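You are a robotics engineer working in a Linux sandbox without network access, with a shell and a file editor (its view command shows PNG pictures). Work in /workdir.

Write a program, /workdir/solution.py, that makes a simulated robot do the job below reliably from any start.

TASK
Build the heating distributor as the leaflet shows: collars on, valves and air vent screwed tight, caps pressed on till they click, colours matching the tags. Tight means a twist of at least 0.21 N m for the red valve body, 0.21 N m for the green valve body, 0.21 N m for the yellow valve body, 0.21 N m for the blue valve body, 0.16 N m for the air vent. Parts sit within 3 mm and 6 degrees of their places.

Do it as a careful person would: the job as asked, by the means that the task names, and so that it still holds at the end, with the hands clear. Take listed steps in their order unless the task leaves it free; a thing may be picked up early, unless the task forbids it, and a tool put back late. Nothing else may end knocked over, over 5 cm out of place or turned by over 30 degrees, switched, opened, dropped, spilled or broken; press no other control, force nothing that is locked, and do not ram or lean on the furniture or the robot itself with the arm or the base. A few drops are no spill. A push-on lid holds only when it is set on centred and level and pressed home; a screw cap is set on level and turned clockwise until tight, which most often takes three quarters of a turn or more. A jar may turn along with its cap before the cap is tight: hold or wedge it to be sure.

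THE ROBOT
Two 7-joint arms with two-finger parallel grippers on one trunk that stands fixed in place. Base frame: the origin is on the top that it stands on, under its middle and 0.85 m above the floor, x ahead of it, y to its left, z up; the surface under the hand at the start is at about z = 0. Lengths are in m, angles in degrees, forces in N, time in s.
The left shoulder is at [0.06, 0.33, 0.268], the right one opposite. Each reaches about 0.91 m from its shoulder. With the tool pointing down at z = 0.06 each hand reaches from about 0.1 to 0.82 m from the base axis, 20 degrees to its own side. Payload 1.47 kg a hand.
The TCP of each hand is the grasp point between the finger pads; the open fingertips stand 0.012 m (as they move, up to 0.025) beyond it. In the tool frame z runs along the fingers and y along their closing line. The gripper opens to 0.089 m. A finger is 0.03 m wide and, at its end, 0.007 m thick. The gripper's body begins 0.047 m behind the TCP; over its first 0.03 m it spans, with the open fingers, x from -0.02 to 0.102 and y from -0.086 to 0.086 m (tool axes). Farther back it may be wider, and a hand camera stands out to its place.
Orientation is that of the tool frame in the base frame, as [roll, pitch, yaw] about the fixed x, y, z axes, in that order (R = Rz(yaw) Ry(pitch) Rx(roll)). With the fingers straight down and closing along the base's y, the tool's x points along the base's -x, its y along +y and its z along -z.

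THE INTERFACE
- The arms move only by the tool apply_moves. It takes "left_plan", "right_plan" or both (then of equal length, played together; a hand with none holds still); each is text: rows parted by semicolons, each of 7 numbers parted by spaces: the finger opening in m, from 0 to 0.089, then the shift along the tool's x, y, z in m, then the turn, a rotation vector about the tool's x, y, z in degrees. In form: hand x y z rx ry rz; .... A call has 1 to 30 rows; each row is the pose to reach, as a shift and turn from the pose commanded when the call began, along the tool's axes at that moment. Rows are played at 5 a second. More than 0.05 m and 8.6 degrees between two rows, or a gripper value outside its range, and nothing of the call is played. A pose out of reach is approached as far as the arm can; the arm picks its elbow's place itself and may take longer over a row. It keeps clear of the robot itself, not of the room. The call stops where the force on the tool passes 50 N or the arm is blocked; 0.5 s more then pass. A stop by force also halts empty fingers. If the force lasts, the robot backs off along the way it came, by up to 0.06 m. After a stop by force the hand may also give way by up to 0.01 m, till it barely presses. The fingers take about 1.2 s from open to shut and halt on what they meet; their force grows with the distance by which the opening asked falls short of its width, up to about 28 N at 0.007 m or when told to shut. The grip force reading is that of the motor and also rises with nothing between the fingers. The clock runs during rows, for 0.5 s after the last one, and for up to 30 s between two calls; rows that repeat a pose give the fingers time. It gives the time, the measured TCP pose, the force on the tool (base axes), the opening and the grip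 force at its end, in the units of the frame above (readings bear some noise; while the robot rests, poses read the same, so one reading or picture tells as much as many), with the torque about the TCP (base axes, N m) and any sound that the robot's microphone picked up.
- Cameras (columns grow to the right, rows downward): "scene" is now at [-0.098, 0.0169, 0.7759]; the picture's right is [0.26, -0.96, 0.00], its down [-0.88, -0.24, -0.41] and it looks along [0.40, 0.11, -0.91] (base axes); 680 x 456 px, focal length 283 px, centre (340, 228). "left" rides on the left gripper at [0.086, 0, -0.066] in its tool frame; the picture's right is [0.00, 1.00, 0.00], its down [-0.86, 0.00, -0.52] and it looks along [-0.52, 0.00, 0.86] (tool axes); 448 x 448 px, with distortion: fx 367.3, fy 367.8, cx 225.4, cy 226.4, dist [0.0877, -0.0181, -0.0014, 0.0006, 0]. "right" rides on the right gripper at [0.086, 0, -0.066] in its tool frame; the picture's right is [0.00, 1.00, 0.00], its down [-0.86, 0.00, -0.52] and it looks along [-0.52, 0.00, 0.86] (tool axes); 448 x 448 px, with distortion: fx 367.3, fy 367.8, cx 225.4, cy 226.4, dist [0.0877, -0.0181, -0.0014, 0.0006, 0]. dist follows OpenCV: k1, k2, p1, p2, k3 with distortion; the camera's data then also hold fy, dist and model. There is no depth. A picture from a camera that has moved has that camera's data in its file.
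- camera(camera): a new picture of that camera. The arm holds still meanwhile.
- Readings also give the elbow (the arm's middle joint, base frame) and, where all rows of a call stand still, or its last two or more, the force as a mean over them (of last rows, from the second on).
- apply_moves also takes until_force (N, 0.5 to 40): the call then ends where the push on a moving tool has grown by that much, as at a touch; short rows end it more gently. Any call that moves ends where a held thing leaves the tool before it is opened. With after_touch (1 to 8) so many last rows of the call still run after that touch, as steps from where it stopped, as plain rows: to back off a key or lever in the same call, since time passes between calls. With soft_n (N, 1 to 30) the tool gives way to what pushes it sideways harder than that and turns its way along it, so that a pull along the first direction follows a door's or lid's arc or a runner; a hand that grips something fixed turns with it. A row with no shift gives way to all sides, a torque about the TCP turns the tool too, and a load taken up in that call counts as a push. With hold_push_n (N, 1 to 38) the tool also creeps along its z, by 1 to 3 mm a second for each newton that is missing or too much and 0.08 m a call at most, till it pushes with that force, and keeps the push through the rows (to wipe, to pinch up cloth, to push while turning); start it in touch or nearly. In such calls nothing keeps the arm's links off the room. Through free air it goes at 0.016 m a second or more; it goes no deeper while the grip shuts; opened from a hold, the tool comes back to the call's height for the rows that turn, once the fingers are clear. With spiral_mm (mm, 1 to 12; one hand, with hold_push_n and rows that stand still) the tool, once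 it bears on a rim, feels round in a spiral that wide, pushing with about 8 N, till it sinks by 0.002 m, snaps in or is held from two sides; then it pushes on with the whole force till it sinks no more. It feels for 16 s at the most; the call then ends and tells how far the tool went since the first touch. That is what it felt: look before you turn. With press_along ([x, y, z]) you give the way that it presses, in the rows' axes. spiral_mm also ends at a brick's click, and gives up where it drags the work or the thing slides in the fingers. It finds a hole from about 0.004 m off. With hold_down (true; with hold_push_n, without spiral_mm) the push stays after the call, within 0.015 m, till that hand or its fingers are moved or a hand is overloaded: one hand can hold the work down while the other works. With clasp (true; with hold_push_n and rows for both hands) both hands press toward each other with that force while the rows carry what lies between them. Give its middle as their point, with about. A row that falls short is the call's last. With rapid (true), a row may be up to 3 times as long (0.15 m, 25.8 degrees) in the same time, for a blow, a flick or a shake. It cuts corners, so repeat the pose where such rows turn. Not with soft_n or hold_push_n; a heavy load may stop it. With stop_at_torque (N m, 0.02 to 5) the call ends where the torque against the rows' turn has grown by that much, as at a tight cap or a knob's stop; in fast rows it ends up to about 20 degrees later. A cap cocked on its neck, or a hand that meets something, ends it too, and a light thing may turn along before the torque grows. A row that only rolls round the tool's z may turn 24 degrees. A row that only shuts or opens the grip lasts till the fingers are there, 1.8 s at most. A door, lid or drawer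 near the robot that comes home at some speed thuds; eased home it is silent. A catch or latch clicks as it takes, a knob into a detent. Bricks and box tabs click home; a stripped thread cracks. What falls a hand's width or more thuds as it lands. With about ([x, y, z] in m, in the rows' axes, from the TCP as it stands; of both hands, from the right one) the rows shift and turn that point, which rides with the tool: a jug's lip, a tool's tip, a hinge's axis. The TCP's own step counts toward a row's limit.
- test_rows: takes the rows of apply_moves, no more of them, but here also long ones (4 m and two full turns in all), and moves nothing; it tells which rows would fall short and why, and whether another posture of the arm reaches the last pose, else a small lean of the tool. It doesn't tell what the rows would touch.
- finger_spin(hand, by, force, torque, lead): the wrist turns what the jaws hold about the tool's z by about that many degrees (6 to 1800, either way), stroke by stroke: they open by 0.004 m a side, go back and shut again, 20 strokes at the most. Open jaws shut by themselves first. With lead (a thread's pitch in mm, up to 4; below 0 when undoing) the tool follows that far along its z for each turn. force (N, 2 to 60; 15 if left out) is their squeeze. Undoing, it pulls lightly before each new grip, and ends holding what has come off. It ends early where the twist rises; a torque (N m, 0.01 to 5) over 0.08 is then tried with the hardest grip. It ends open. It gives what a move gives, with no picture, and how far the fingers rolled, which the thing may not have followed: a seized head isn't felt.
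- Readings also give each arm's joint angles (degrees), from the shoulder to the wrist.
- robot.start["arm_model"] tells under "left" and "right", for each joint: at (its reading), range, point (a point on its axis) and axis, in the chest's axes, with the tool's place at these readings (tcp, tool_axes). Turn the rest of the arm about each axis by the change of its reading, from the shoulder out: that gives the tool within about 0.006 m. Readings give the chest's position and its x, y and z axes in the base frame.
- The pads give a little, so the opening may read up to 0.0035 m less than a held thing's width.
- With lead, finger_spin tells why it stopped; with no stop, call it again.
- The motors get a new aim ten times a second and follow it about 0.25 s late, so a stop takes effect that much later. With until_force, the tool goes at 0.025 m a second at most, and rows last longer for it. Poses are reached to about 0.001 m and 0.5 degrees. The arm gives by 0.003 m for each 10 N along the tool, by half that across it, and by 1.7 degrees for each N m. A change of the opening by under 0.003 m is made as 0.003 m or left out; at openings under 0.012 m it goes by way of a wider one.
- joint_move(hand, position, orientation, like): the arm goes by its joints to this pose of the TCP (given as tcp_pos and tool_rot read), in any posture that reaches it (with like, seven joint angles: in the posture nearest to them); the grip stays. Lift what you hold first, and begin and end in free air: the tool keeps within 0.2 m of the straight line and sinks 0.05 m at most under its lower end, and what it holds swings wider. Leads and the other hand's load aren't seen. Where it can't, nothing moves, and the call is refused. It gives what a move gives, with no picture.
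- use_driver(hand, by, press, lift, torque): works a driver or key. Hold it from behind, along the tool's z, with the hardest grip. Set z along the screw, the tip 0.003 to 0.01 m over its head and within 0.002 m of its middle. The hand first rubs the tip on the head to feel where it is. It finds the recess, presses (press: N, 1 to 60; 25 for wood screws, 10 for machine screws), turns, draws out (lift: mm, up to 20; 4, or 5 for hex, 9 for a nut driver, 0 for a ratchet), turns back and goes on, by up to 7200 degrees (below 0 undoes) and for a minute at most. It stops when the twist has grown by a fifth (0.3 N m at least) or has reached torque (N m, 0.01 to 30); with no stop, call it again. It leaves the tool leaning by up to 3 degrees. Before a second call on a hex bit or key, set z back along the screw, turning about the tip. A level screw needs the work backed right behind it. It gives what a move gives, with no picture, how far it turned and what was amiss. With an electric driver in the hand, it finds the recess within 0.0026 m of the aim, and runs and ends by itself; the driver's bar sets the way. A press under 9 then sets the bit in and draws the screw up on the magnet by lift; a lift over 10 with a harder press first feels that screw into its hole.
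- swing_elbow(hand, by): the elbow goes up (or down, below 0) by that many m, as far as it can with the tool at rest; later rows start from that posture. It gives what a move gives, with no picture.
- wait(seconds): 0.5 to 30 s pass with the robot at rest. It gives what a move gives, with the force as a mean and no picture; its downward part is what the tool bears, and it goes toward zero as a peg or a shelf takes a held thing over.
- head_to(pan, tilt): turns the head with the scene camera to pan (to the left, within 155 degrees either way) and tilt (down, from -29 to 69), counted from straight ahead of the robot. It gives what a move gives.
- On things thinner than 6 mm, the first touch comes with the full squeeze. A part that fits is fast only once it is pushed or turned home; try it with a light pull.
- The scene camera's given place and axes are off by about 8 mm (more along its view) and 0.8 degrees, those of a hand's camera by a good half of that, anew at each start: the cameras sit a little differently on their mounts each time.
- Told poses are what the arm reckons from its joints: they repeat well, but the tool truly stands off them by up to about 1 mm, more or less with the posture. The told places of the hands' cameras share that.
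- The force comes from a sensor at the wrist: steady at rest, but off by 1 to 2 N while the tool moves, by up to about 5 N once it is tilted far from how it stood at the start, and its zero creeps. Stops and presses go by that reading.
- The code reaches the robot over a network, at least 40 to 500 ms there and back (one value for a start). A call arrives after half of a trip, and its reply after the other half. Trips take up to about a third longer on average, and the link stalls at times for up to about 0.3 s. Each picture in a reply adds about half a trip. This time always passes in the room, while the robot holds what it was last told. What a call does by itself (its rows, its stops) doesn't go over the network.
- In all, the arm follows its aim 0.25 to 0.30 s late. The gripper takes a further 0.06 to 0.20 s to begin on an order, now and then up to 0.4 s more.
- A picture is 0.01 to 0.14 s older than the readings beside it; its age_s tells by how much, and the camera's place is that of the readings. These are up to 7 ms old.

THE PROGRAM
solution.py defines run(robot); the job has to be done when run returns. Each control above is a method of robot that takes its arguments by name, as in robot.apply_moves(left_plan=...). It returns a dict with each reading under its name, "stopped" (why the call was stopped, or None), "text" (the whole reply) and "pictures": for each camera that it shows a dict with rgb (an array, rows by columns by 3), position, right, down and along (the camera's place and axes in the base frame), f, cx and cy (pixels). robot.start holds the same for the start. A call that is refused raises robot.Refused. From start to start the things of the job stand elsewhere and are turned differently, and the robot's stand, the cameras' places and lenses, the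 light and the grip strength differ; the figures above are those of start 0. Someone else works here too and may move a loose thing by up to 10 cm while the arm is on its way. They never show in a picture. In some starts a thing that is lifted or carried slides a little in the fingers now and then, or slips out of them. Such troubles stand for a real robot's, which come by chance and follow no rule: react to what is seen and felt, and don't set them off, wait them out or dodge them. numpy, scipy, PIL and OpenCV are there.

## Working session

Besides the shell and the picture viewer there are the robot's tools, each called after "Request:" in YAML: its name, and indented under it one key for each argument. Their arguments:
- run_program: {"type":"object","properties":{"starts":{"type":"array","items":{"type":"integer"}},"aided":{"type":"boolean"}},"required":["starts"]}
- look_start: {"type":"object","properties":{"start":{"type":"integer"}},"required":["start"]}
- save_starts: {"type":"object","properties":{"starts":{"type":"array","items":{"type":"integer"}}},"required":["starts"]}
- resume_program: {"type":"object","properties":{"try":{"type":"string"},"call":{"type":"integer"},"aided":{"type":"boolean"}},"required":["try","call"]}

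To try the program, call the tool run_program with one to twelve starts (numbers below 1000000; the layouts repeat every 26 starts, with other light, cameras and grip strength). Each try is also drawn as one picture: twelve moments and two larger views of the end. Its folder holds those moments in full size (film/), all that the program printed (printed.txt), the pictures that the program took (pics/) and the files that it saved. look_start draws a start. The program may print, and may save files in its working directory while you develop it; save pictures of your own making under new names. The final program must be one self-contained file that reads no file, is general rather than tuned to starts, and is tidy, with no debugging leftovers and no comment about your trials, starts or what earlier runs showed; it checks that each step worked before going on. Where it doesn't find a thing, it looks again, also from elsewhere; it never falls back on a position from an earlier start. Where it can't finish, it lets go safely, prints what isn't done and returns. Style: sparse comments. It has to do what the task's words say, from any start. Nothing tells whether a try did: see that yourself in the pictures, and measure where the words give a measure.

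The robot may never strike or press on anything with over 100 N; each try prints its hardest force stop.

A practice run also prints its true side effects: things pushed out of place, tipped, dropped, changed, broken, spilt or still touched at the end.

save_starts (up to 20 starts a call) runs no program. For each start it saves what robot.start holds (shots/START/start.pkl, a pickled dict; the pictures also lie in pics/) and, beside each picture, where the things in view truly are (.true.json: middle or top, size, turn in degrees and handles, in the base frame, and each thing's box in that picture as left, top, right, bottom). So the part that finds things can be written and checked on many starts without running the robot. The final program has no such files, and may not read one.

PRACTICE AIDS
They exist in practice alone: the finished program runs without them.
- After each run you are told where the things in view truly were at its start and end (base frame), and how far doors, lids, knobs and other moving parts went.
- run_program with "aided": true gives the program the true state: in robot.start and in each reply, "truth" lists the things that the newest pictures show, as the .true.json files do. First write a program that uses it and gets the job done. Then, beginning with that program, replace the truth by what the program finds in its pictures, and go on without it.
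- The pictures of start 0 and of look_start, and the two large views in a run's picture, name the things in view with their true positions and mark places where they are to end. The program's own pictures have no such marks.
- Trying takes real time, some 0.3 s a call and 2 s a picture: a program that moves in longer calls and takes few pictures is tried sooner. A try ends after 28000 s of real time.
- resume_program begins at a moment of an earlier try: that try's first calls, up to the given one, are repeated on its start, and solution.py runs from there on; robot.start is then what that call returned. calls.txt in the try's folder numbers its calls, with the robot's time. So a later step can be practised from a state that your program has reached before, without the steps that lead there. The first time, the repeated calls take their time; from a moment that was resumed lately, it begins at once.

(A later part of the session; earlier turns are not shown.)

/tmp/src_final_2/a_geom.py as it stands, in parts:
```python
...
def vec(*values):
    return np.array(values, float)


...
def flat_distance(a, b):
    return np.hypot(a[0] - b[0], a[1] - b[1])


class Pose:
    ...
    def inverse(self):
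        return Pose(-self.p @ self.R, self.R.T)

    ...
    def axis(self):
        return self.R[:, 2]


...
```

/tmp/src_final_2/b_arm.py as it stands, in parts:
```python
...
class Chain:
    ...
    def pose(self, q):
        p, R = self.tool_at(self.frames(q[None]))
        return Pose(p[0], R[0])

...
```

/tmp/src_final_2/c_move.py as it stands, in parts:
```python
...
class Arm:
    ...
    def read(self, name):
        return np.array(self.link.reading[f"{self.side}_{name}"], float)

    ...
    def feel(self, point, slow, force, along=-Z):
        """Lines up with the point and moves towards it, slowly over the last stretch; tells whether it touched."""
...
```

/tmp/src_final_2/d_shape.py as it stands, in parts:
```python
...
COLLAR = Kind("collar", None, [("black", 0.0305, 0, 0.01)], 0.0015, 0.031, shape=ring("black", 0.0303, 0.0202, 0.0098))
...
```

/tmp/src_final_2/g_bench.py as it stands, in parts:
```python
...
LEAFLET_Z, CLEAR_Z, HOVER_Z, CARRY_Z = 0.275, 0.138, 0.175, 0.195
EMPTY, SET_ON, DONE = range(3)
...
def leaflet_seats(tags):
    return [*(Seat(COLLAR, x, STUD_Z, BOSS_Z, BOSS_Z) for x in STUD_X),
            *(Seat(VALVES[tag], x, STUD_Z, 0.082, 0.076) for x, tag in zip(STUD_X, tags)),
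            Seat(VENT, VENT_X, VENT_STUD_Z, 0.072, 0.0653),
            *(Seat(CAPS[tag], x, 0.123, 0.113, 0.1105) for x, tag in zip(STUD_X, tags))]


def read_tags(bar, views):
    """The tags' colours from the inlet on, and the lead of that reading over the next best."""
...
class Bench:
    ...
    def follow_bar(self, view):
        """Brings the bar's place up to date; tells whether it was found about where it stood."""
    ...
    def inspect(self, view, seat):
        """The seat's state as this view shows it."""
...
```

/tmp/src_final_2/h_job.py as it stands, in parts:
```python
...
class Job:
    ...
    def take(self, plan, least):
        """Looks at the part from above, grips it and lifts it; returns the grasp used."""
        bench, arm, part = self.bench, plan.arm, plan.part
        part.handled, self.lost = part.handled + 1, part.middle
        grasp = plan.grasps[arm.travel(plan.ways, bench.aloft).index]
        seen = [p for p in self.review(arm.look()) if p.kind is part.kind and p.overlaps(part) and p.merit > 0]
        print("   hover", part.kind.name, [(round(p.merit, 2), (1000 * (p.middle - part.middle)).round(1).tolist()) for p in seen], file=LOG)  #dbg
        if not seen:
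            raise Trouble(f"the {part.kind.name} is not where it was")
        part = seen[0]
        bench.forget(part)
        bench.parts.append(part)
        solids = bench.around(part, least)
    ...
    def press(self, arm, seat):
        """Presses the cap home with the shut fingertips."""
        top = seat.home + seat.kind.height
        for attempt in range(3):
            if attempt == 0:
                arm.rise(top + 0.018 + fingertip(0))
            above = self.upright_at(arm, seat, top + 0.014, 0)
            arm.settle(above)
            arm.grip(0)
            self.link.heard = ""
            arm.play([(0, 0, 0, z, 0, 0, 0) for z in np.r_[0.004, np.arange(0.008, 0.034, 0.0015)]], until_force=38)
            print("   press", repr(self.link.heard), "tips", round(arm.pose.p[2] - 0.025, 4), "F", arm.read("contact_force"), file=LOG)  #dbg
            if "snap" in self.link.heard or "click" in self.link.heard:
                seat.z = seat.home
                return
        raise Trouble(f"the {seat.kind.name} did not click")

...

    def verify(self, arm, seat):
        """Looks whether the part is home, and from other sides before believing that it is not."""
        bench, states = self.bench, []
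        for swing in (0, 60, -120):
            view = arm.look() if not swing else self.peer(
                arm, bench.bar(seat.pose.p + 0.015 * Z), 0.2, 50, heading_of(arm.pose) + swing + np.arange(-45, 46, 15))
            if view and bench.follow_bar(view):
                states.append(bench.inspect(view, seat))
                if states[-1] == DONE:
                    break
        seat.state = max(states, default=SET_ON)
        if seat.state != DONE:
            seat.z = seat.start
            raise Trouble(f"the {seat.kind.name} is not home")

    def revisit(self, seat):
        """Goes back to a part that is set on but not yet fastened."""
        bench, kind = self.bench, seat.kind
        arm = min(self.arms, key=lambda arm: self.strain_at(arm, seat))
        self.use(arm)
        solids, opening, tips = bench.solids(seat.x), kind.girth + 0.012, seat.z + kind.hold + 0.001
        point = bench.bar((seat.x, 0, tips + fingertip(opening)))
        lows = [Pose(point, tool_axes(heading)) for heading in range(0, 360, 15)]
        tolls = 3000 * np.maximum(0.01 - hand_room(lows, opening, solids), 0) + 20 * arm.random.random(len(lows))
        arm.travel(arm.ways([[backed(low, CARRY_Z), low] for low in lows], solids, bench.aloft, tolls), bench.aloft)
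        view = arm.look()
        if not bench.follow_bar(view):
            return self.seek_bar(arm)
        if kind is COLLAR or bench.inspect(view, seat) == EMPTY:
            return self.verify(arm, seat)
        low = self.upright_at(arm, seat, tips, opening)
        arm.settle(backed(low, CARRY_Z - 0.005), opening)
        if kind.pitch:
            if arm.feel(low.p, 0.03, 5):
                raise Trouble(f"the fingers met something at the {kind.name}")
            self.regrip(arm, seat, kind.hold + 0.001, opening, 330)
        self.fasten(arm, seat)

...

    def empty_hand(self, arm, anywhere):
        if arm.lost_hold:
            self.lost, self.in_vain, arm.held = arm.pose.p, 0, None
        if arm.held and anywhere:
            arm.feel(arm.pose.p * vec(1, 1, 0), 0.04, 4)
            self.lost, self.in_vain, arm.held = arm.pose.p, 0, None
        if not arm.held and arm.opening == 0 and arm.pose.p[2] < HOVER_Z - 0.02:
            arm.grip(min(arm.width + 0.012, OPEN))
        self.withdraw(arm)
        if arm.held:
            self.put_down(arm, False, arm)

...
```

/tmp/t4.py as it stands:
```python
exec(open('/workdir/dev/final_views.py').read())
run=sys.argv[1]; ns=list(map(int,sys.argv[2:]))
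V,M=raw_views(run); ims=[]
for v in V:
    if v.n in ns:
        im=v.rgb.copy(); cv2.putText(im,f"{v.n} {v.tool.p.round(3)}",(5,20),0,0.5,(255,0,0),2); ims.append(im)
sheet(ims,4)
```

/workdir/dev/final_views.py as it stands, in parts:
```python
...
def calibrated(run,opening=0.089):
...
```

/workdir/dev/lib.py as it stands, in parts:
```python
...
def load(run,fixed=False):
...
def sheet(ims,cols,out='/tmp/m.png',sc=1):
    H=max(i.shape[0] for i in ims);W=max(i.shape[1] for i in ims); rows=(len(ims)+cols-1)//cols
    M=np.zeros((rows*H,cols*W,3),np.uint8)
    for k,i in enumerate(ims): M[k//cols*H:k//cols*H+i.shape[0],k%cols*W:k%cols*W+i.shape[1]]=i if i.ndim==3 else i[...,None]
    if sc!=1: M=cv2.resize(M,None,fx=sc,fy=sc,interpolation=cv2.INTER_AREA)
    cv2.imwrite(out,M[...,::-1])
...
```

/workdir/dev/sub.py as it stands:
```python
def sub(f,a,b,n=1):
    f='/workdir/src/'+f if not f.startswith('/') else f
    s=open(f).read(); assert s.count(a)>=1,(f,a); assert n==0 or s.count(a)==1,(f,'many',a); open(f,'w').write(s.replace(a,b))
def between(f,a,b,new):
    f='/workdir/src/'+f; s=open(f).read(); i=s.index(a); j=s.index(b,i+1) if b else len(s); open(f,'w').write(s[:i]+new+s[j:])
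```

Request:
resume_program:
  try: "036_start352749"
  call: 141

```text
start 352749: the program ran to its end; ended at 297 s after 2 calls; force stops 0; side effects: none; picture: runs/038_start352749/film.png
truly, at the start (base frame, m): distributor bar middle [0.248, 0.022, 0.044], turned -32.0 degrees; seal collar middle [0.241, 0.482, 0.009], turned 7.0 degrees; seal collar middle [0.251, 0.434, 0.009], turned -91.0 degrees; seal collar middle [0.25, 0.367, 0.009], turned -91.0 degrees; seal collar middle [0.249, 0.3, 0.009], turned -91.0 degrees; red valve body middle [0.327, 0.354, 0.018], turned 135.0 degrees; red valve cap middle [0.285, -0.183, 0.017], turned -116.0 degrees; green valve body middle [0.344, 0.399, 0.018], turned -106.0 degrees; green valve cap middle [0.27, -0.259, 0.017], turned -143.0 degrees; yellow valve body middle [0.25, 0.526, 0.018], turned 86.0 degrees; yellow valve cap middle [0.205, -0.245, 0.017], turned -25.0 degrees; blue valve body middle [0.297, 0.407, 0.018], turned 90.0 degrees; blue valve cap middle [0.29, -0.393, 0.017], turned 20.0 degrees; air vent middle [0.293, -0.341, 0.019], turned 108.0 degrees; rice cooker cook button middle [0.49, 0.379, 0.075], slid to -0.0 (shut 0.0, open 0.003); canister lever middle [0.429, -0.063, 0.062], turned to 0.0 degrees (shut 0.0, open 45.0)
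truly, at the end (base frame, m): distributor bar middle [0.248, 0.022, 0.044], turned -32.0 degrees; seal collar middle [0.314, -0.019, 0.071], turned -100.0 degrees; seal collar middle [0.265, 0.011, 0.071], turned 117.0 degrees; seal collar middle [0.168, 0.072, 0.071], turned -123.0 degrees; seal collar middle [0.216, 0.041, 0.071], turned -122.0 degrees; red valve body middle [0.327, 0.354, 0.018], turned 135.0 degrees; red valve cap middle [0.285, -0.183, 0.017], turned -116.0 degrees; green valve body middle [0.345, 0.399, 0.018], turned -107.0 degrees; green valve cap middle [0.27, -0.259, 0.017], turned -143.0 degrees; yellow valve cap middle [0.205, -0.245, 0.017], turned -25.0 degrees; blue valve body middle [0.315, -0.019, 0.105], turned 94.0 degrees; blue valve cap middle [0.29, -0.393, 0.017], turned 20.0 degrees; air vent middle [0.293, -0.341, 0.019], turned 108.0 degrees; canister lever middle [0.429, -0.063, 0.062], turned to 0.0 degrees (shut 0.0, open 45.0); camping stove knob middle [0.435, -0.12, 0.05], turned to 0.0 degrees (shut 0.0, open 150.0); noodle pot middle [0.58, 0.065, 0.151], turned -90.0 degrees
truly, parts that move: rice cooker cook button slides from 0 (shut) to 3 (open) mm: -0 at the start, -0 to -0 on the way, -0 at the end; canister lever turns from 0 (shut) to 45 (open) degrees: 0 at the start, 0 to 0 on the way, 0 at the end; camping stove knob turns from 0 (shut) to 150 (open) degrees: 0 at the start, 0 to 0 on the way, 0 at the end
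clock: 295.9
left_tcp_pos: [0.3158, -0.0199, 0.1939]
left_tool_rot: [-179.9, -0.2, -164.9]
left_contact_force: [0.1, 0.1, -0.4]
left_ft_torque: [-0.02, 0.01, 0.01]
left_opening: 0.0
left_grasp_force: 21.6
left_joint angles: [2.6, -7.2, 49.8, 127.9, 6.8, 57.0, -116.5]
left_elbow: [0.055, 0.29, 0.5629]
right_tcp_pos: [0.3041, -0.5987, 0.3618]
right_tool_rot: [179.5, 0.3, 94.3]
right_contact_force: [0.1, 0.4, -0.1]
right_ft_torque: [-0.07, 0.02, 0.0]
right_opening: 0.0888
right_grasp_force: 0.1
right_joint angles: [10.6, -33.7, -41.7, 116.1, -21.7, 89.8, -120.3]
right_elbow: [-0.0611, -0.388, 0.534]
chest position: [-0.0001, 0.0, 0.268]
chest axes: [[1.0, 0.0, 0.0], [0.0, 1.0, 0.0], [0.0, 0.0, 1.0]]
head pan, tilt: [7.9, 64.9]
stopped (left hand): the held thing left the tool; the commanded pose is now the measured one
{'clock': 297.0, 'left_tcp_pos': [0.3158, -0.0199, 0.1939], 'left_opening': 0.0, 'left_grasp_force': 21.9, 'left_contact_force': [0.1, 0.1, -0.2]}
[]
```

```bash
cd /workdir; cp /tmp/final_2.py solution.py; ls runs | tail -4; ls runs/03[78]*/pics | tail -12
```

```text
036_start971990
036_start97952
037_start352749
038_start352749
runs/037_start352749/pics:
170_left.json
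170_left.png

runs/038_start352749/pics:
172_left.json
172_left.png
```

```bash
cd /workdir; cat dev/final_views.py; cat dev/lib.py | head -60; cat dev/prelude.py
```

```text
exec(open('/workdir/dev/lib.py').read())
TOOL_FROM_CAM=Pose(CAMERA_AT,np.array([[0,1,0],[-0.8557,0,-0.5174],CAMERA_ALONG]).T).inverse
def raw_views(run,opening=0.089,mounts=None):
    M=mounts or {c:Mount() for c in ('left','right')}; V=[]
    for f in sorted(glob.glob(f'/workdir/runs/{run}/pics/*_*.png'),key=lambda f:int(os.path.basename(f).split('_')[0])):
        n,cam=os.path.basename(f)[:-4].split('_')[:2]
        if cam=='scene' or int(n)==0: continue
        v=View(dict(json.load(open(f[:-4]+'.json')),rgb=cv2.imread(f)[...,::-1].copy()),M[cam]); v.n,v.cam=int(n),cam
        v.tool=v.told@TOOL_FROM_CAM; v.block(moved_balls(v.tool,finger_balls(opening))); V.append(v)
    return V,M
def calibrated(run,opening=0.089):
    V,M=raw_views(run,opening); S=[]
    for v in V:
        if abs(v.told.p[2]-0.44)>0.012: break
        S.append(v)
    shape=Bench().shape; bar,q=find_bar(shape,S); rest=V[len(S):len(S)+14]
    for cam in ('left','right'):
        c=[v for v in rest if v.cam==cam and np.abs(v.project(bar.p+TUBE_Z*Z)-v.centre).max()<75 and 0.2<np.linalg.norm(v.told.p-bar.p-TUBE_Z*Z)<0.34 and v.tool.p[2]>0.1][:4]
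        if len(c)<3: continue
        x=fit(shape,c,lambda x:[(v.told@nudge(x[3:])).inverse@bar@on_table(*x[:3]) for v in c],(0.006,0.006,2,0.004,0.004,0.008,0.4,0.4,0.4),(12,9,6,4,3,2,1.5,1,1))
        M[cam].fix,bar=nudge(x[3:]),bar@on_table(*x[:3]); M[cam].measured=min(agreement(shape,v,bar) for v in c)>0.45
    b=Bench(); b.bar=bar; b.trays=[p for q,p in find_trays(S)[:2]]
    return V,M,b
import pickle,glob,sys,time,os
PARTS=[f for f in sorted(glob.glob('/workdir/src/*.py'))]
for _f in PARTS: exec(compile(open(_f).read(),_f,'exec'))
def load(run,fixed=False):
    P=pickle.load(open(f'/workdir/runs/{run}/pics.pkl','rb')); M={c:Mount() for c in ('left','right','scene')}; V=[]
    for p in P:
        v=View(p,M[p['cam']]); v.tag,v.cam,v.truth=p['tag'],p['cam'],p.get('truth') or []
        if p['cam']!='scene':
            tool=Pose(*p['tool']) if 'tool' in p else v.told@Pose(CAMERA_AT,np.array([[0,1,0],[-0.8557,0,-0.5174],CAMERA_ALONG]).T).inverse
            v.tool=tool; v.block(moved_balls(tool,finger_balls(p.get('opening',0.089))))
        V.append(v)
    if fixed:
        for c,(p,R,m) in pickle.load(open('/workdir/dev/gt.pkl','rb'))[run]['fix'].items(): M[c].fix,M[c].measured=Pose(p,R),m
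    return V,M
def truths(V):
    T={}
    for v in V:
        for t in v.truth: T[(t['name'],tuple(t['centre']))]=t
    return list(T.values())
def true_bar(V):
    t=[t for t in truths(V) if 'distributor' in t['name']][0]; return Pose(vec(*t['centre'])*vec(1,1,0),turn(Z,t['yaw']))
def overlay(view,items,sc=2,base=None):
    im=cv2.resize(view.rgb if base is None else base,None,fx=sc,fy=sc,interpolation=cv2.INTER_CUBIC).copy()
    for shape,pose in items:
        loc=view.pose.inverse@pose; pts,st=shape.outline(loc.inverse.p)
        if not len(pts): continue
        uv=view.pixels(loc(pts)); ok=view.shows(uv)
        for u in uv[ok]: cv2.circle(im,tuple(np.round(((u+0.5)*sc-0.5)*16).astype(int).tolist()),12,(255,0,255),-1,cv2.LINE_AA,4)
    return im
def sheet(ims,cols,out='/tmp/m.png',sc=1):
    H=max(i.shape[0] for i in ims);W=max(i.shape[1] for i in ims); rows=(len(ims)+cols-1)//cols
    M=np.zeros((rows*H,cols*W,3),np.uint8)
    for k,i in enumerate(ims): M[k//cols*H:k//cols*H+i.shape[0],k%cols*W:k%cols*W+i.shape[1]]=i if i.ndim==3 else i[...,None]
    if sc!=1: M=cv2.resize(M,None,fx=sc,fy=sc,interpolation=cv2.INTER_AREA)
    cv2.imwrite(out,M[...,::-1])
RUNS=['010_start0','010_start13']+[f'011_start{s}' for s in (2,3,5,7,9,11,16,20)]
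def kind_of(name):
    if 'collar' in name: return COLLAR
    if 'air vent' in name: return VENT
    if 'valve body' in name: return VALVES[name.split()[0]]
    if 'valve cap' in name: return CAPS[name.split()[0]]
def calib(V,M,sel=lambda v:v.tag=='bar'):
    bar=true_bar(V); S=Shape(bar_prisms(COLOURS))
    for cam in ('left','right'):
        vs=[v for v in V if sel(v) and v.cam==cam]
        if len(vs)<3: continue
        place=lambda x:[(v.told@nudge(x[3:])).inverse@Pose(bar.p+(x[0],x[1],0),turn(Z,x[2])@bar.R) for v in vs]
        x=fit(S,vs,place,[.005,.005,2,.004,.004,.008,.4,.4,.4],(8,6,4,3,2,1.5,1,1)); M[cam].fix=nudge(x[3:]); M[cam].measured=True
def crop(view,p,items,r=0.045,size=300):
    uv=view.project(p); k=view.focal[0]/view.pose.inverse(p)[2]; sc=size/(2*r*k)
    A=np.array([[sc,0,size/2-sc*uv[0]],[0,sc,size/2-sc*uv[1]]]); im=cv2.warpAffine(view.rgb,A,(size,size),flags=cv2.INTER_CUBIC)
    for shape,pose in items:
        loc=view.pose.inverse@pose; pts,st=shape.outline(loc.inverse.p)
        if len(pts):
            for u in view.pixels(loc(pts)): cv2.circle(im,tuple(np.round((A@np.r_[u,1])*16).astype(int).tolist()),12,(255,0,255),-1,cv2.LINE_AA,4)
    return im
LOG=open('/dev/null','w'); CALLS=[0]
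KINDS=[COLLAR,VENT,*VALVES.values(),*CAPS.values()]; K={k.name:k for k in KINDS}
def metas(run):
    out=[]

# ---- development logging
import pickle, time, sys, traceback
np.set_printoptions(legacy='1.25', suppress=True)
LOG = open('log.txt', 'w', buffering=1); RAW = open('raw.txt', 'w', buffering=1); CALLS = [0]; META = open('meta.pkl', 'wb'); JOB = [None]
STOP_AT_TROUBLE = lambda t: False
_call = Link.call
def _logged(self, name, **a):
    CALLS[0] += 1
    side = a.get('hand') or a.get('camera') or ('left' if 'left_plan' in a else 'right')
    show = {k: (np.round(v, 3).tolist() if isinstance(v, list) else (f"{v.count(';') + 1} rows, last {v.split(';')[-1]}" if k.endswith('plan') else v)) for k, v in a.items() if k != 'like'}
    try:
        r = _call(self, name, **a)
    except Trouble as e:
        print(CALLS[0], name, show, 'REFUSED', e, file=RAW); raise
    g = self.reading
    extra = [l[:160] for l in r['text'].splitlines() if not l.startswith(('left_', 'right_', 'chest', 'head', 'clock', 'stops so far')) and 'joints allow' not in l] if name != 'camera' else ''
    print(CALLS[0], name, show, '->', 't', g['clock'], *(g[f'{side}_{k}'] for k in ('tcp_pos', 'tool_rot', 'contact_force', 'ft_torque', 'opening', 'joint angles')), extra, file=RAW)
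    if 'leant' in r['text']: print('   LEANT', [l for l in r['text'].splitlines() if 'leant' in l], 'call', CALLS[0], file=LOG)
    heard = [l for l in r['text'].splitlines() if l.startswith('heard')]
    if heard: print('   HEARD', heard, 'call', CALLS[0], file=LOG)
    if name == 'camera' and JOB[0]:
        job = JOB[0]; arm = [x for x in job.arms if x.side == side][0]; pic = {k: v for k, v in r['pictures'][side].items() if k != 'rgb'}
        P = lambda p: None if p is None else (p.p, p.R)
        pickle.dump(dict(call=CALLS[0], cam=side, pic=pic, tool=P(arm.pose), opening=arm.width, fix=P(arm.mount.fix), measured=arm.mount.measured, truth=r.get('truth'),
                         bar=P(job.bench.bar), trays=[P(t) for t in job.bench.trays], held=arm.held and (arm.held.kind.name, P(arm.held.pose)), who=sys._getframe(2).f_code.co_name,
                         seats=[(s.kind.name, s.x, s.z, s.state) for s in job.bench.seats], parts=[(p.kind.name, P(p.pose), p.merit) for p in job.bench.parts],
                         q={x.side: x.read('joint angles') for x in job.arms}), META); META.flush()
    return r
Link.call = _logged
_init = Job.__init__
def _init2(self, robot):
    _init(self, robot); JOB[0] = self
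Job.__init__ = _init2
```

```bash
cd /workdir; cat src/e_see.py
```

```text
# ---------------------------------------------------------------- pictures


def nudge(x):
    """A pose from a shift and a rotation vector in degrees."""
    return Pose(x[:3], turn(x[3:6], 1))


def ramp(value, none, full):
    return np.clip((value - none) / (full - none), 0, 1)


class Mount:
    """How a hand's camera truly sits, against its told place."""

    def __init__(self):
        self.fix, self.measured = Pose(), False


class View:
    def __init__(self, picture, mount):
        self.mount, self.rgb = mount, picture["rgb"]
        axes = np.array([picture[name] for name in ("right", "down", "along")]).T
        self.told = Pose(picture["position"], Rotation.from_matrix(axes).as_matrix())
        self.focal, self.centre = vec(picture["f"], picture.get("fy", picture["f"])), vec(picture["cx"], picture["cy"])
        self.dist = np.array(picture.get("dist", np.zeros(5)), float)
        self.free = np.zeros(self.rgb.shape[:2], np.uint8)
        self.free[3:-3, 3:-3] = 1

    @property
    def pose(self):
        return self.told @ self.mount.fix

    @cached_property
    def edges(self):
        """Edge strength against that round about, as a vector at twice the angle of the edge's normal."""
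        image = cv2.GaussianBlur(self.rgb.astype(np.float32), (0, 0), 0.7)
        image = image @ np.float32([[0.33, 1.2, 0.5], [0.34, -1.2, 0.5], [0.33, 0, -1]])
        gx, gy = (cv2.Sobel(image, -1, *order, scale=0.125) for order in ((1, 0), (0, 1)))
        xx, xy, yy = (cv2.GaussianBlur((a * b).sum(2), (0, 0), 0.6) for a, b in ((gx, gx), (gx, gy), (gy, gy)))
        level = cv2.GaussianBlur(xx + yy, (0, 0), 4) + 2 * np.median(xx + yy) + 0.5
        return np.float32(np.dstack([xx - yy, 2 * xy]) / level[..., None])

    @cached_property
    def paints(self):
        """How much each pixel looks like each paint, from 0 to 1."""
        image = cv2.GaussianBlur(self.rgb, (0, 0), 0.9)
        size = int(self.scale(self.on_plane(self.centre, 0)) * 0.08 / 8) * 2 + 1
        ground = cv2.resize(cv2.medianBlur(image[::4, ::4].copy(), int(np.clip(size, 9, 61))), image.shape[1::-1])
        (hue, strength, light), (ground_hue, ground_strength, ground_light) = (
            cv2.split(cv2.cvtColor((np.float32(i) + 3) / 258, cv2.COLOR_RGB2HSV)) for i in (image, ground))
        shade = np.log(light / ground_light)

        def coloured(middle, width, weakest):
            return ramp(np.abs(wrap(hue - middle)), width + 8, width) * ramp(strength, weakest, weakest + 0.12)

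        gold = coloured(46, 11, 0.22)
        blue = np.maximum(coloured(222, 10, 0.3), coloured(226, 8, ground_strength + 0.05))
        glare = ramp(light, 0.88, 0.97) * ramp(np.abs(hue - 52), 30, 20) * ramp(strength, 0.04, 0.14)
        paler = ground_strength - strength * np.cos(np.radians(hue - ground_hue))
        differs = np.maximum(ramp(np.abs(shade), 0.08, 0.25), ramp(paler, 0.04, 0.11))
        return dict(red=coloured(-4, 11, 0.17), green=coloured(145, 22, 0.14), blue=blue, yellow=gold,
                    brass=np.maximum(gold, glare), black=ramp(shade, -0.15, -0.45) * ramp(strength, 0.42, 0.3),
                    steel=differs * ramp(strength, 0.32, 0.22))

    def pixels(self, local):
        """Where points given in the camera's frame show."""
        xy = (local[..., :2] / np.maximum(local[..., 2:], 0.01)).clip(-1.2, 1.2)
        x, y, (k1, k2, p1, p2, k3) = xy[..., 0], xy[..., 1], self.dist
        r = x * x + y * y
        g = 1 + r * (k1 + r * (k2 + r * k3))
        bent = np.stack([x * g + 2 * p1 * x * y + p2 * (r + 2 * x * x),
                         y * g + 2 * p2 * x * y + p1 * (r + 2 * y * y)], -1)
        return bent * self.focal + self.centre

    def project(self, points):
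        return self.pixels(self.pose.inverse(points))

    def on_plane(self, uv, z):
        xy = cv2.undistortPoints(((uv - self.centre) / self.focal).reshape(1, 1, 2), np.eye(3), self.dist)
        pose = self.pose
        ray = pose.R @ np.r_[xy.ravel(), 1]
        return pose.p + ray * (z - pose.p[2]) / min(ray[2], -0.05)

    def scale(self, point):
        """Pixels to the metre at the point."""
        return self.focal[0] / max(self.pose.inverse(point)[2], 0.03)

    def block(self, balls):
        """Marks what lies behind these balls as unseen."""
        local = self.pose.inverse(balls[:, :3])
        for uv, depth, radius in zip(self.pixels(local), local[:, 2], balls[:, 3]):
            if depth > 0.03 and np.abs(uv - self.centre).max() < 400:
                cv2.circle(self.free, tuple(map(int, uv)), int(1.15 * self.focal[0] * radius / depth + 5), 0, -1)

    def shows(self, uv):
        return sample(self.free, uv, cv2.INTER_NEAREST) > 0


def sample(image, uv, method=cv2.INTER_LINEAR):
    grid = np.float32(uv if uv.ndim == 3 else uv[:, None])
    values = cv2.remap(image, grid, None, method)
    return values if uv.ndim == 3 else values[:, 0]


def edge_profiles(view, shape, local, offsets):
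    """The shape's visible edge points and, across each, how much the picture looks like such an edge."""
    points, steps = shape.outline(local.inverse.p)
    uv = view.pixels(local(points))
    tangent = view.pixels(local(points + steps)) - uv
    length = np.linalg.norm(tangent, axis=1)
    keep = view.shows(uv) & (length > 0.3) if len(uv) else []
    if np.sum(keep) < 5:
        return None
    points, uv, normal = points[keep], uv[keep], unit(tangent[keep])[:, ::-1] * (1, -1)
    across = uv[:, None] + offsets[:, None] * normal[:, None]
    double = np.c_[normal[:, 0] ** 2 - normal[:, 1] ** 2, 2 * normal[:, 0] * normal[:, 1]]
    response = np.einsum("nkj,nj->nk", sample(view.edges, across), double).clip(0) * view.shows(across)
    return points, uv, normal, np.minimum(length[keep], 6) / 6, response


def fit(shape, views, place, spread, blurs, start=None):
    """Lays the shape's edges on those of the views; place(x) is its pose in each camera's frame."""
    spread = np.array(spread, float)
    x = np.zeros(len(spread)) if start is None else np.array(start, float)
    for blur in blurs:
        offsets = np.linspace(-1, 1, 29) * (3 * blur + 1)
        poses, probes = place(x), [place(x + 0.01 * d) for d in np.diag(spread)]
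        slopes, weights, responses = [], [], []
        for i, view in enumerate(views):
            found = edge_profiles(view, shape, poses[i], offsets)
            if found:
                points, uv, normal, weight, response = found
                slopes.append(np.stack([((view.pixels(p[i](points)) - uv) * normal).sum(1) * 100 for p in probes], 1))
                weights.append(weight)
                responses.append(response ** 2)
        if not slopes:
            break
        J, weight, response = map(np.concatenate, (slopes, weights, responses))
        step = np.zeros(len(x))
        for _ in range(6):
            window = np.exp(-0.5 * ((offsets - (J @ step)[:, None]) / blur) ** 2) + 1e-9
            mass = (window * response).sum(1) + 1e-9
            trust = weight * mass / (mass + 0.7 * window.sum(1)) / (blur ** 2 + 1) * 0.3
            aim = (window * response) @ offsets / mass
            step = np.linalg.solve(J.T @ (J * trust[:, None]) + np.eye(len(x)), J.T @ (trust * aim) - x / spread)
        x = x + step * spread
    return x


def agreement(shape, view, pose, slack=0.6):
    """The share of the shape's visible edges that the picture bears out, to within so many pixels."""
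    found = edge_profiles(view, shape, view.pose.inverse @ pose, np.linspace(-slack, slack, 2 * int(slack) + 3))
    return np.average(np.minimum(found[4].max(1) / 1.5, 1), weights=found[3]) if found else 0.0


def stencil(prisms, pose, project):
    """The corner of the patch that the prisms cover, and where each paint shows in it."""
    corners = [pose(prism.corners) for prism in prisms]
    drawn = np.split(project(np.vstack(corners)), np.cumsum([len(c) for c in corners])[:-1])
    corner = np.floor(np.vstack(drawn).min(0)).astype(int)
    patch = np.zeros(np.ceil(np.vstack(drawn).max(0) - corner + 1).astype(int)[::-1], np.uint8)
    paints = sorted({prism.paint for prism in prisms})
    for i in np.argsort([c[:, 2].max() for c in corners]):
        hull = cv2.convexHull(np.int32((drawn[i] - corner) * 16))
        cv2.fillConvexPoly(patch, hull, paints.index(prisms[i].paint) + 1, shift=4)
    return corner, {paint: np.float32(patch == i + 1) for i, paint in enumerate(paints)}


def window(image, corner, size):
    """A piece of the image, filled up with zeros beyond its borders."""
    shift = np.float32([[1, 0, -corner[0]], [0, 1, -corner[1]]])
    return cv2.warpAffine(image, shift, tuple(map(int, size)), flags=cv2.INTER_NEAREST)


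def peaks(image, apart, least, most):
    image, found = image.copy(), []
    while len(found) < most:
        _, height, _, where = cv2.minMaxLoc(image)
        if height < least:
            break
        found.append(vec(*where))
        cv2.circle(image, where, int(apart), float(least) - 1, -1)
    return found
```

```bash
cd /workdir; export OMP_NUM_THREADS=1 OPENBLAS_NUM_THREADS=1; cat > dev/t_empty.py <<'EOF'
"""how does inspect judge places that are empty (mount views) and filled (verify views)?"""
exec(open('/workdir/dev/final_views.py').read())
import io,re
rows=[]
for run in sorted(os.path.basename(d) for d in glob.glob(f'/workdir/runs/{sys.argv[1]}_*')):
    V,M,b=calibrated(run,0.03)
    calls=[l.split() for l in open(f'/workdir/runs/{run}/calls.txt')]
    cams=[i for i,c in enumerate(calls) if c[3]=='camera']
    if len(cams)!=len(V): print(run,'mismatch',len(cams),len(V)); continue
    b.tags=read_tags(b.bar,V[:16])[0]; b.seats=leaflet_seats(b.tags)
    for v,i in zip(V,cams):
        loc=b.bar.inverse(v.tool.p)
        if v.tool.p[2]>0.21 or v.tool.axis[2]>-0.85: continue
        todo=[s for s in b.seats if s.state==EMPTY]
        if not todo: break
        near=[s for s in todo if s.kind.sort==todo[0].kind.sort and np.hypot(loc[0]-s.x,loc[1])<0.016]
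        if not near: continue
        seat=near[0]; filled=calls[i-1][3]=='apply_moves'
        if filled: seat.state=SET_ON; seat.z=seat.home
        LOG=open('/dev/null','w'); b.follow_bar(v); LOG=io.StringIO(); st=b.inspect(v,seat)
        q,p,dz=map(float,re.findall(r'(?:edge|paint|dz) (\S+)',LOG.getvalue()))
        rows.append((seat.kind.sort,filled,q,p,dz,st,run,v.n))
        if filled: seat.state=DONE
pickle.dump(rows,open('/tmp/empty_rows.pkl','wb'))
for sort in ('collar','valve','air vent','cap'):
    for filled in (False,True):
        r=[x for x in rows if x[0]==sort and x[1]==filled]; k=3 if sort=='collar' else 2
        print(sort,'filled' if filled else 'empty',len(r),np.percentile([x[k] for x in r],(0,10,50,90,100)).round(2),'states',np.bincount([x[5] for x in r],minlength=3))
EOF
time python3 dev/t_empty.py 036
```

```text
collar empty 59 [0. 0. 0. 0. 0.] states [59  0  0]
collar filled 48 [0.75 0.85 0.99 1.   1.  ] states [ 0  0 48]
valve empty 48 [0.12 0.15 0.19 0.28 0.73] states [47  0  1]
valve filled 47 [0.65 0.71 0.75 0.8  0.82] states [ 0  0 47]
air vent empty 11 [0.15 0.15 0.26 0.3  0.36] states [11  0  0]
air vent filled 11 [0.59 0.59 0.62 0.64 0.72] states [ 0  0 11]
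cap empty 49 [0.13 0.15 0.23 0.32 0.4 ] states [49  0  0]
cap filled 44 [0.34 0.45 0.6  0.68 0.73] states [ 7  0 37]
real	4m38.333s
user	4m37.633s
sys	0m0.871s
```

```bash
cd /workdir; export OMP_NUM_THREADS=1 OPENBLAS_NUM_THREADS=1; cmp solution.py /tmp/final_2.py && echo "solution is final_2"; cat > /tmp/t9.py <<'EOF'
exec(open('/workdir/dev/lib.py').read())
rows=pickle.load(open('/tmp/empty_rows.pkl','rb')); ims=[]
for r in rows:
    if (r[1] and r[5]==0) or (not r[1] and r[5]):
        print(r); f=glob.glob(f'/workdir/runs/{r[6]}/pics/{r[7]:03d}_*.png')[0]; im=cv2.imread(f)[...,::-1].copy()
        cv2.putText(im,f"{r[6][9:]} {r[7]} {r[0]} {r[2]}",(5,20),0,0.6,(255,0,0),2); ims.append(im)
sheet(ims,4)
EOF
python3 /tmp/t9.py
```

```text
solution is final_2
('cap', True, 0.42, 0.0, -0.2, 0, '036_start279785', 651)
('cap', True, 0.45, 0.0, -0.5, 0, '036_start413523', 686)
('cap', True, 0.47, 0.0, -0.5, 0, '036_start413523', 735)
('cap', True, 0.44, 0.0, -0.4, 0, '036_start694003', 546)
('cap', True, 0.45, 0.0, -0.5, 0, '036_start694003', 572)
('cap', True, 0.34, 0.0, 0.2, 0, '036_start92189', 776)
('valve', False, 0.73, 0.0, 0.8, 2, '036_start97952', 266)
('cap', True, 0.4, 0.0, -0.1, 0, '036_start97952', 626)
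```

View /tmp/m.png

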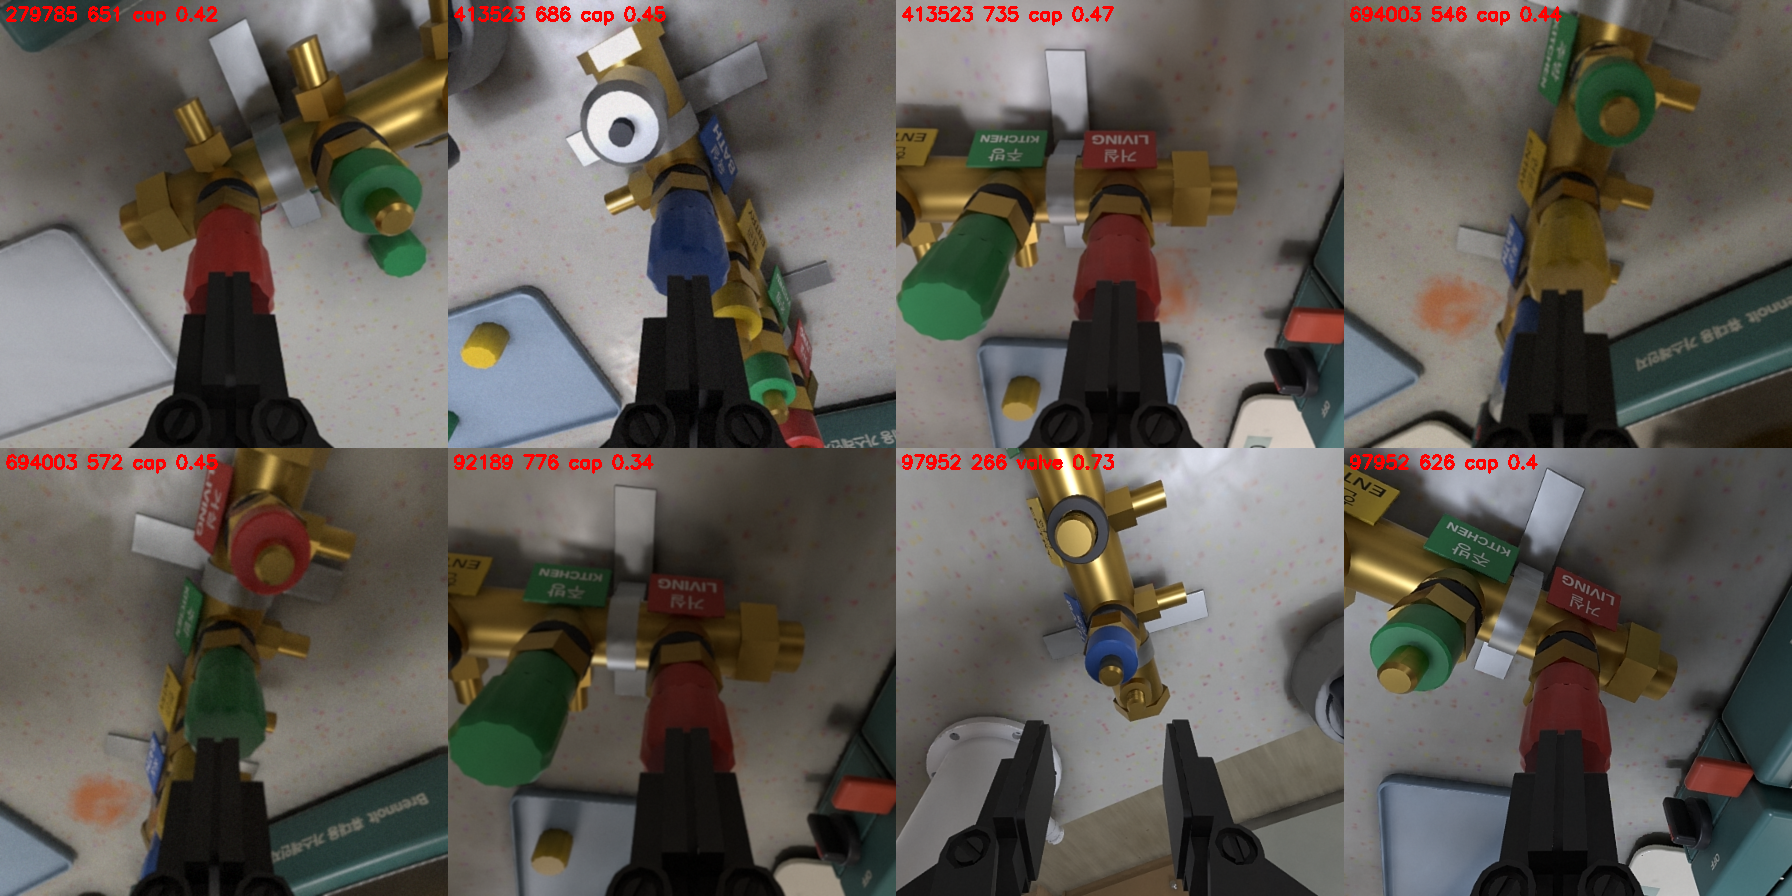

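```bash
cd /workdir; export OMP_NUM_THREADS=1 OPENBLAS_NUM_THREADS=1; cat runs/0[23]*/log.txt | grep HEARD | sed 's/call.*//; s/[0-9.]\+/N/g' | sort | uniq -c | sort -rn | head; cat > /tmp/e2.py <<'EOF'
exec(open('/workdir/dev/sub.py').read())
sub('h_job.py','''    def empty_hand(self, arm, anywhere):
        if arm.lost_hold:
            self.lost, self.in_vain, arm.held = arm.pose.p, 0, None
        if arm.held and anywhere:
            arm.feel(arm.pose.p * vec(1, 1, 0), 0.04, 4)
            self.lost, self.in_vain, arm.held = arm.pose.p, 0, None
        if not arm.held and arm.opening == 0 and arm.pose.p[2] < HOVER_Z - 0.02:
''','''    def note_loss(self, arm):
        """A part that is lost over the bar may have landed on its place, so that is visited first."""
        for seat in self.bench.seats:
            near = flat_distance(self.bench.bar(seat.pose.p), arm.pose.p) < 0.1
            if near and seat.state == EMPTY and seat.kind is arm.held.kind:
                seat.state, seat.z = SET_ON, seat.start
        self.lost, self.in_vain, arm.held = arm.pose.p, 0, None

    def empty_hand(self, arm, anywhere):
        if arm.held and anywhere and not arm.lost_hold:
            arm.feel(arm.pose.p * vec(1, 1, 0), 0.04, 4)
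        if arm.held and anywhere or arm.lost_hold:
            self.note_loss(arm)
        if not arm.held and arm.opening == 0:
''')
sub('h_job.py','''    def verify(self, arm, seat):
        """Looks whether the part is home, and from other sides before believing that it is not."""
''','''    def verify(self, arm, seat, fastened=True):
        """Looks whether the part is home, and from other sides before believing that it is not."""
''')
sub('h_job.py','''        seat.state = max(states, default=SET_ON)
''','''        seat.state = min(max(states, default=SET_ON), DONE if fastened else SET_ON)
''')
sub('h_job.py','''            return self.verify(arm, seat)
        low =''','''            return self.verify(arm, seat, fastened=kind is COLLAR)
        low =''')
sub('h_job.py','''            self.link.heard = ""
''','')
sub('h_job.py','''        part.handled, self.lost = part.handled + 1, part.middle
''','''        part.handled, self.lost, self.link.heard = part.handled + 1, part.middle, ""
''')
EOF
python3 /tmp/e2.py; python3 - <<'EOF'
import glob,os
for run in ('036_start97952','036_start279785','036_start449745','036_start91904'):
    calls=[l.split() for l in open(f'/workdir/runs/{run}/calls.txt')]
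    cams=[c for c in calls if c[3]=='camera']
    pics=sorted(int(os.path.basename(f).split('_')[0]) for f in glob.glob(f'/workdir/runs/{run}/pics/*.png') if not os.path.basename(f).startswith('000'))
    print(run,' '.join(f"{p}/{c[0]}" for p,c in zip(pics,cams)))
EOF
```

```text
     99    HEARD ['heard: snap'] 
     10    HEARD ['heard: thud'] 
036_start97952 6/5 8/7 11/9 15/12 17/14 19/16 22/18 28/22 30/24 34/27 37/29 42/33 44/35 48/38 51/40 54/42 66/51 74/58 79/62 90/71 98/78 103/82 114/92 123/99 125/101 135/110 142/116 146/119 165/136 176/145 217/183 219/185 228/193 266/228 283/245 286/247 301/261 320/279 331/289 373/329 375/331 391/346 411/364 419/372 467/418 469/420 480/431 481/432 483/434 498/448 513/462 525/474 571/518 575/522 588/535 601/547 605/551 613/559 626/571 628/573 636/581 647/592 649/594 659/603 672/616
036_start279785 4/3 6/5 8/7 12/10 15/12 17/14 20/16 26/20 28/22 32/25 35/27 43/33 45/35 49/38 52/40 55/42 67/51 78/60 83/64 103/80 112/88 119/94 121/96 132/105 139/111 141/113 151/121 159/129 162/131 171/139 212/177 215/179 231/194 249/210 258/219 299/257 303/261 324/280 334/290 372/326 376/330 394/347 403/355 441/392 450/400 464/414 488/431 497/439 537/478 542/483 551/491 566/506 568/508 579/518 587/526 599/538 611/550 627/565 640/578 651/588 656/593 664/601 682/618 687/623 697/633 711/647
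036_start449745 3/3 6/5 8/7 12/10 14/12 16/14 19/16 24/20 27/22 31/25 33/27 40/32 42/34 46/37 48/39 52/42 64/51 72/58 75/60 85/68 95/77 98/80 108/88 115/94 117/96 128/105 137/113 144/119 146/121 164/137 174/146 175/147 178/149 184/155 205/173 215/183 252/217 257/222 279/239 288/247 338/295 340/297 359/313 368/321 405/356 409/360 424/374 443/392 454/403 498/445 502/449 517/463 538/483 548/493 600/544 607/550 616/559 635/578 653/595 655/597 664/606 676/618 680/621 688/629 699/640 703/644 713/654 726/666
036_start91904 11/9 14/11 16/13 22/17 24/19 26/21 29/23 40/31 42/33 48/38 51/40 60/47 62/49 66/52 69/54 73/57 84/65 91/71 93/73 103/81 112/88 114/90 126/100 134/107 139/112 150/121 157/127 159/129 181/149 190/157 225/189 229/193 248/210 258/219 299/258 301/260 316/274 333/289 342/298 390/344 392/346 407/360 423/375 432/383 434/385 446/397 490/439 501/450 520/468 535/482 550/497 603/548 610/555 618/563 630/574 632/576 640/584 653/597 655/599 664/607 677/620 679/622 687/630 699/641
```

```bash
cd /workdir; export OMP_NUM_THREADS=1 OPENBLAS_NUM_THREADS=1; python3 /tmp/t4.py 036_start97952 467 469 480 481 483 498 513 525; cp /tmp/m.png /tmp/m1.png; python3 /tmp/t4.py 036_start279785 542 551 566 568 579 587 599 611 627 640 651 656 664 682 687 697; cp /tmp/m.png /tmp/m2.png;  awk '$1>417 && $1<450 {printf "%s:%s:%s ", $1,$2,substr($4,1,1)}' runs/036_start97952/calls.txt
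```

```text
418:867.1:c 419:871.0:j 420:871.3:c 421:875.5:a 422:876.5:a 423:884.6:a 424:886.2:a 425:887.6:a 426:889.1:a 427:890.7:a 428:892.2:j 429:894.0:j 430:895.0:j 431:895.3:c 432:897.5:c 433:901.5:j 434:901.8:c 435:904.8:a 436:912.6:a 437:914.5:a 438:915.7:a 439:917.0:a 440:919.0:a 441:923.8:j 442:931.0:a 443:934.4:a 444:935.8:a 445:937.3:a 446:939.0:a 447:942.1:j 448:942.3:c 449:946.1:a 
```

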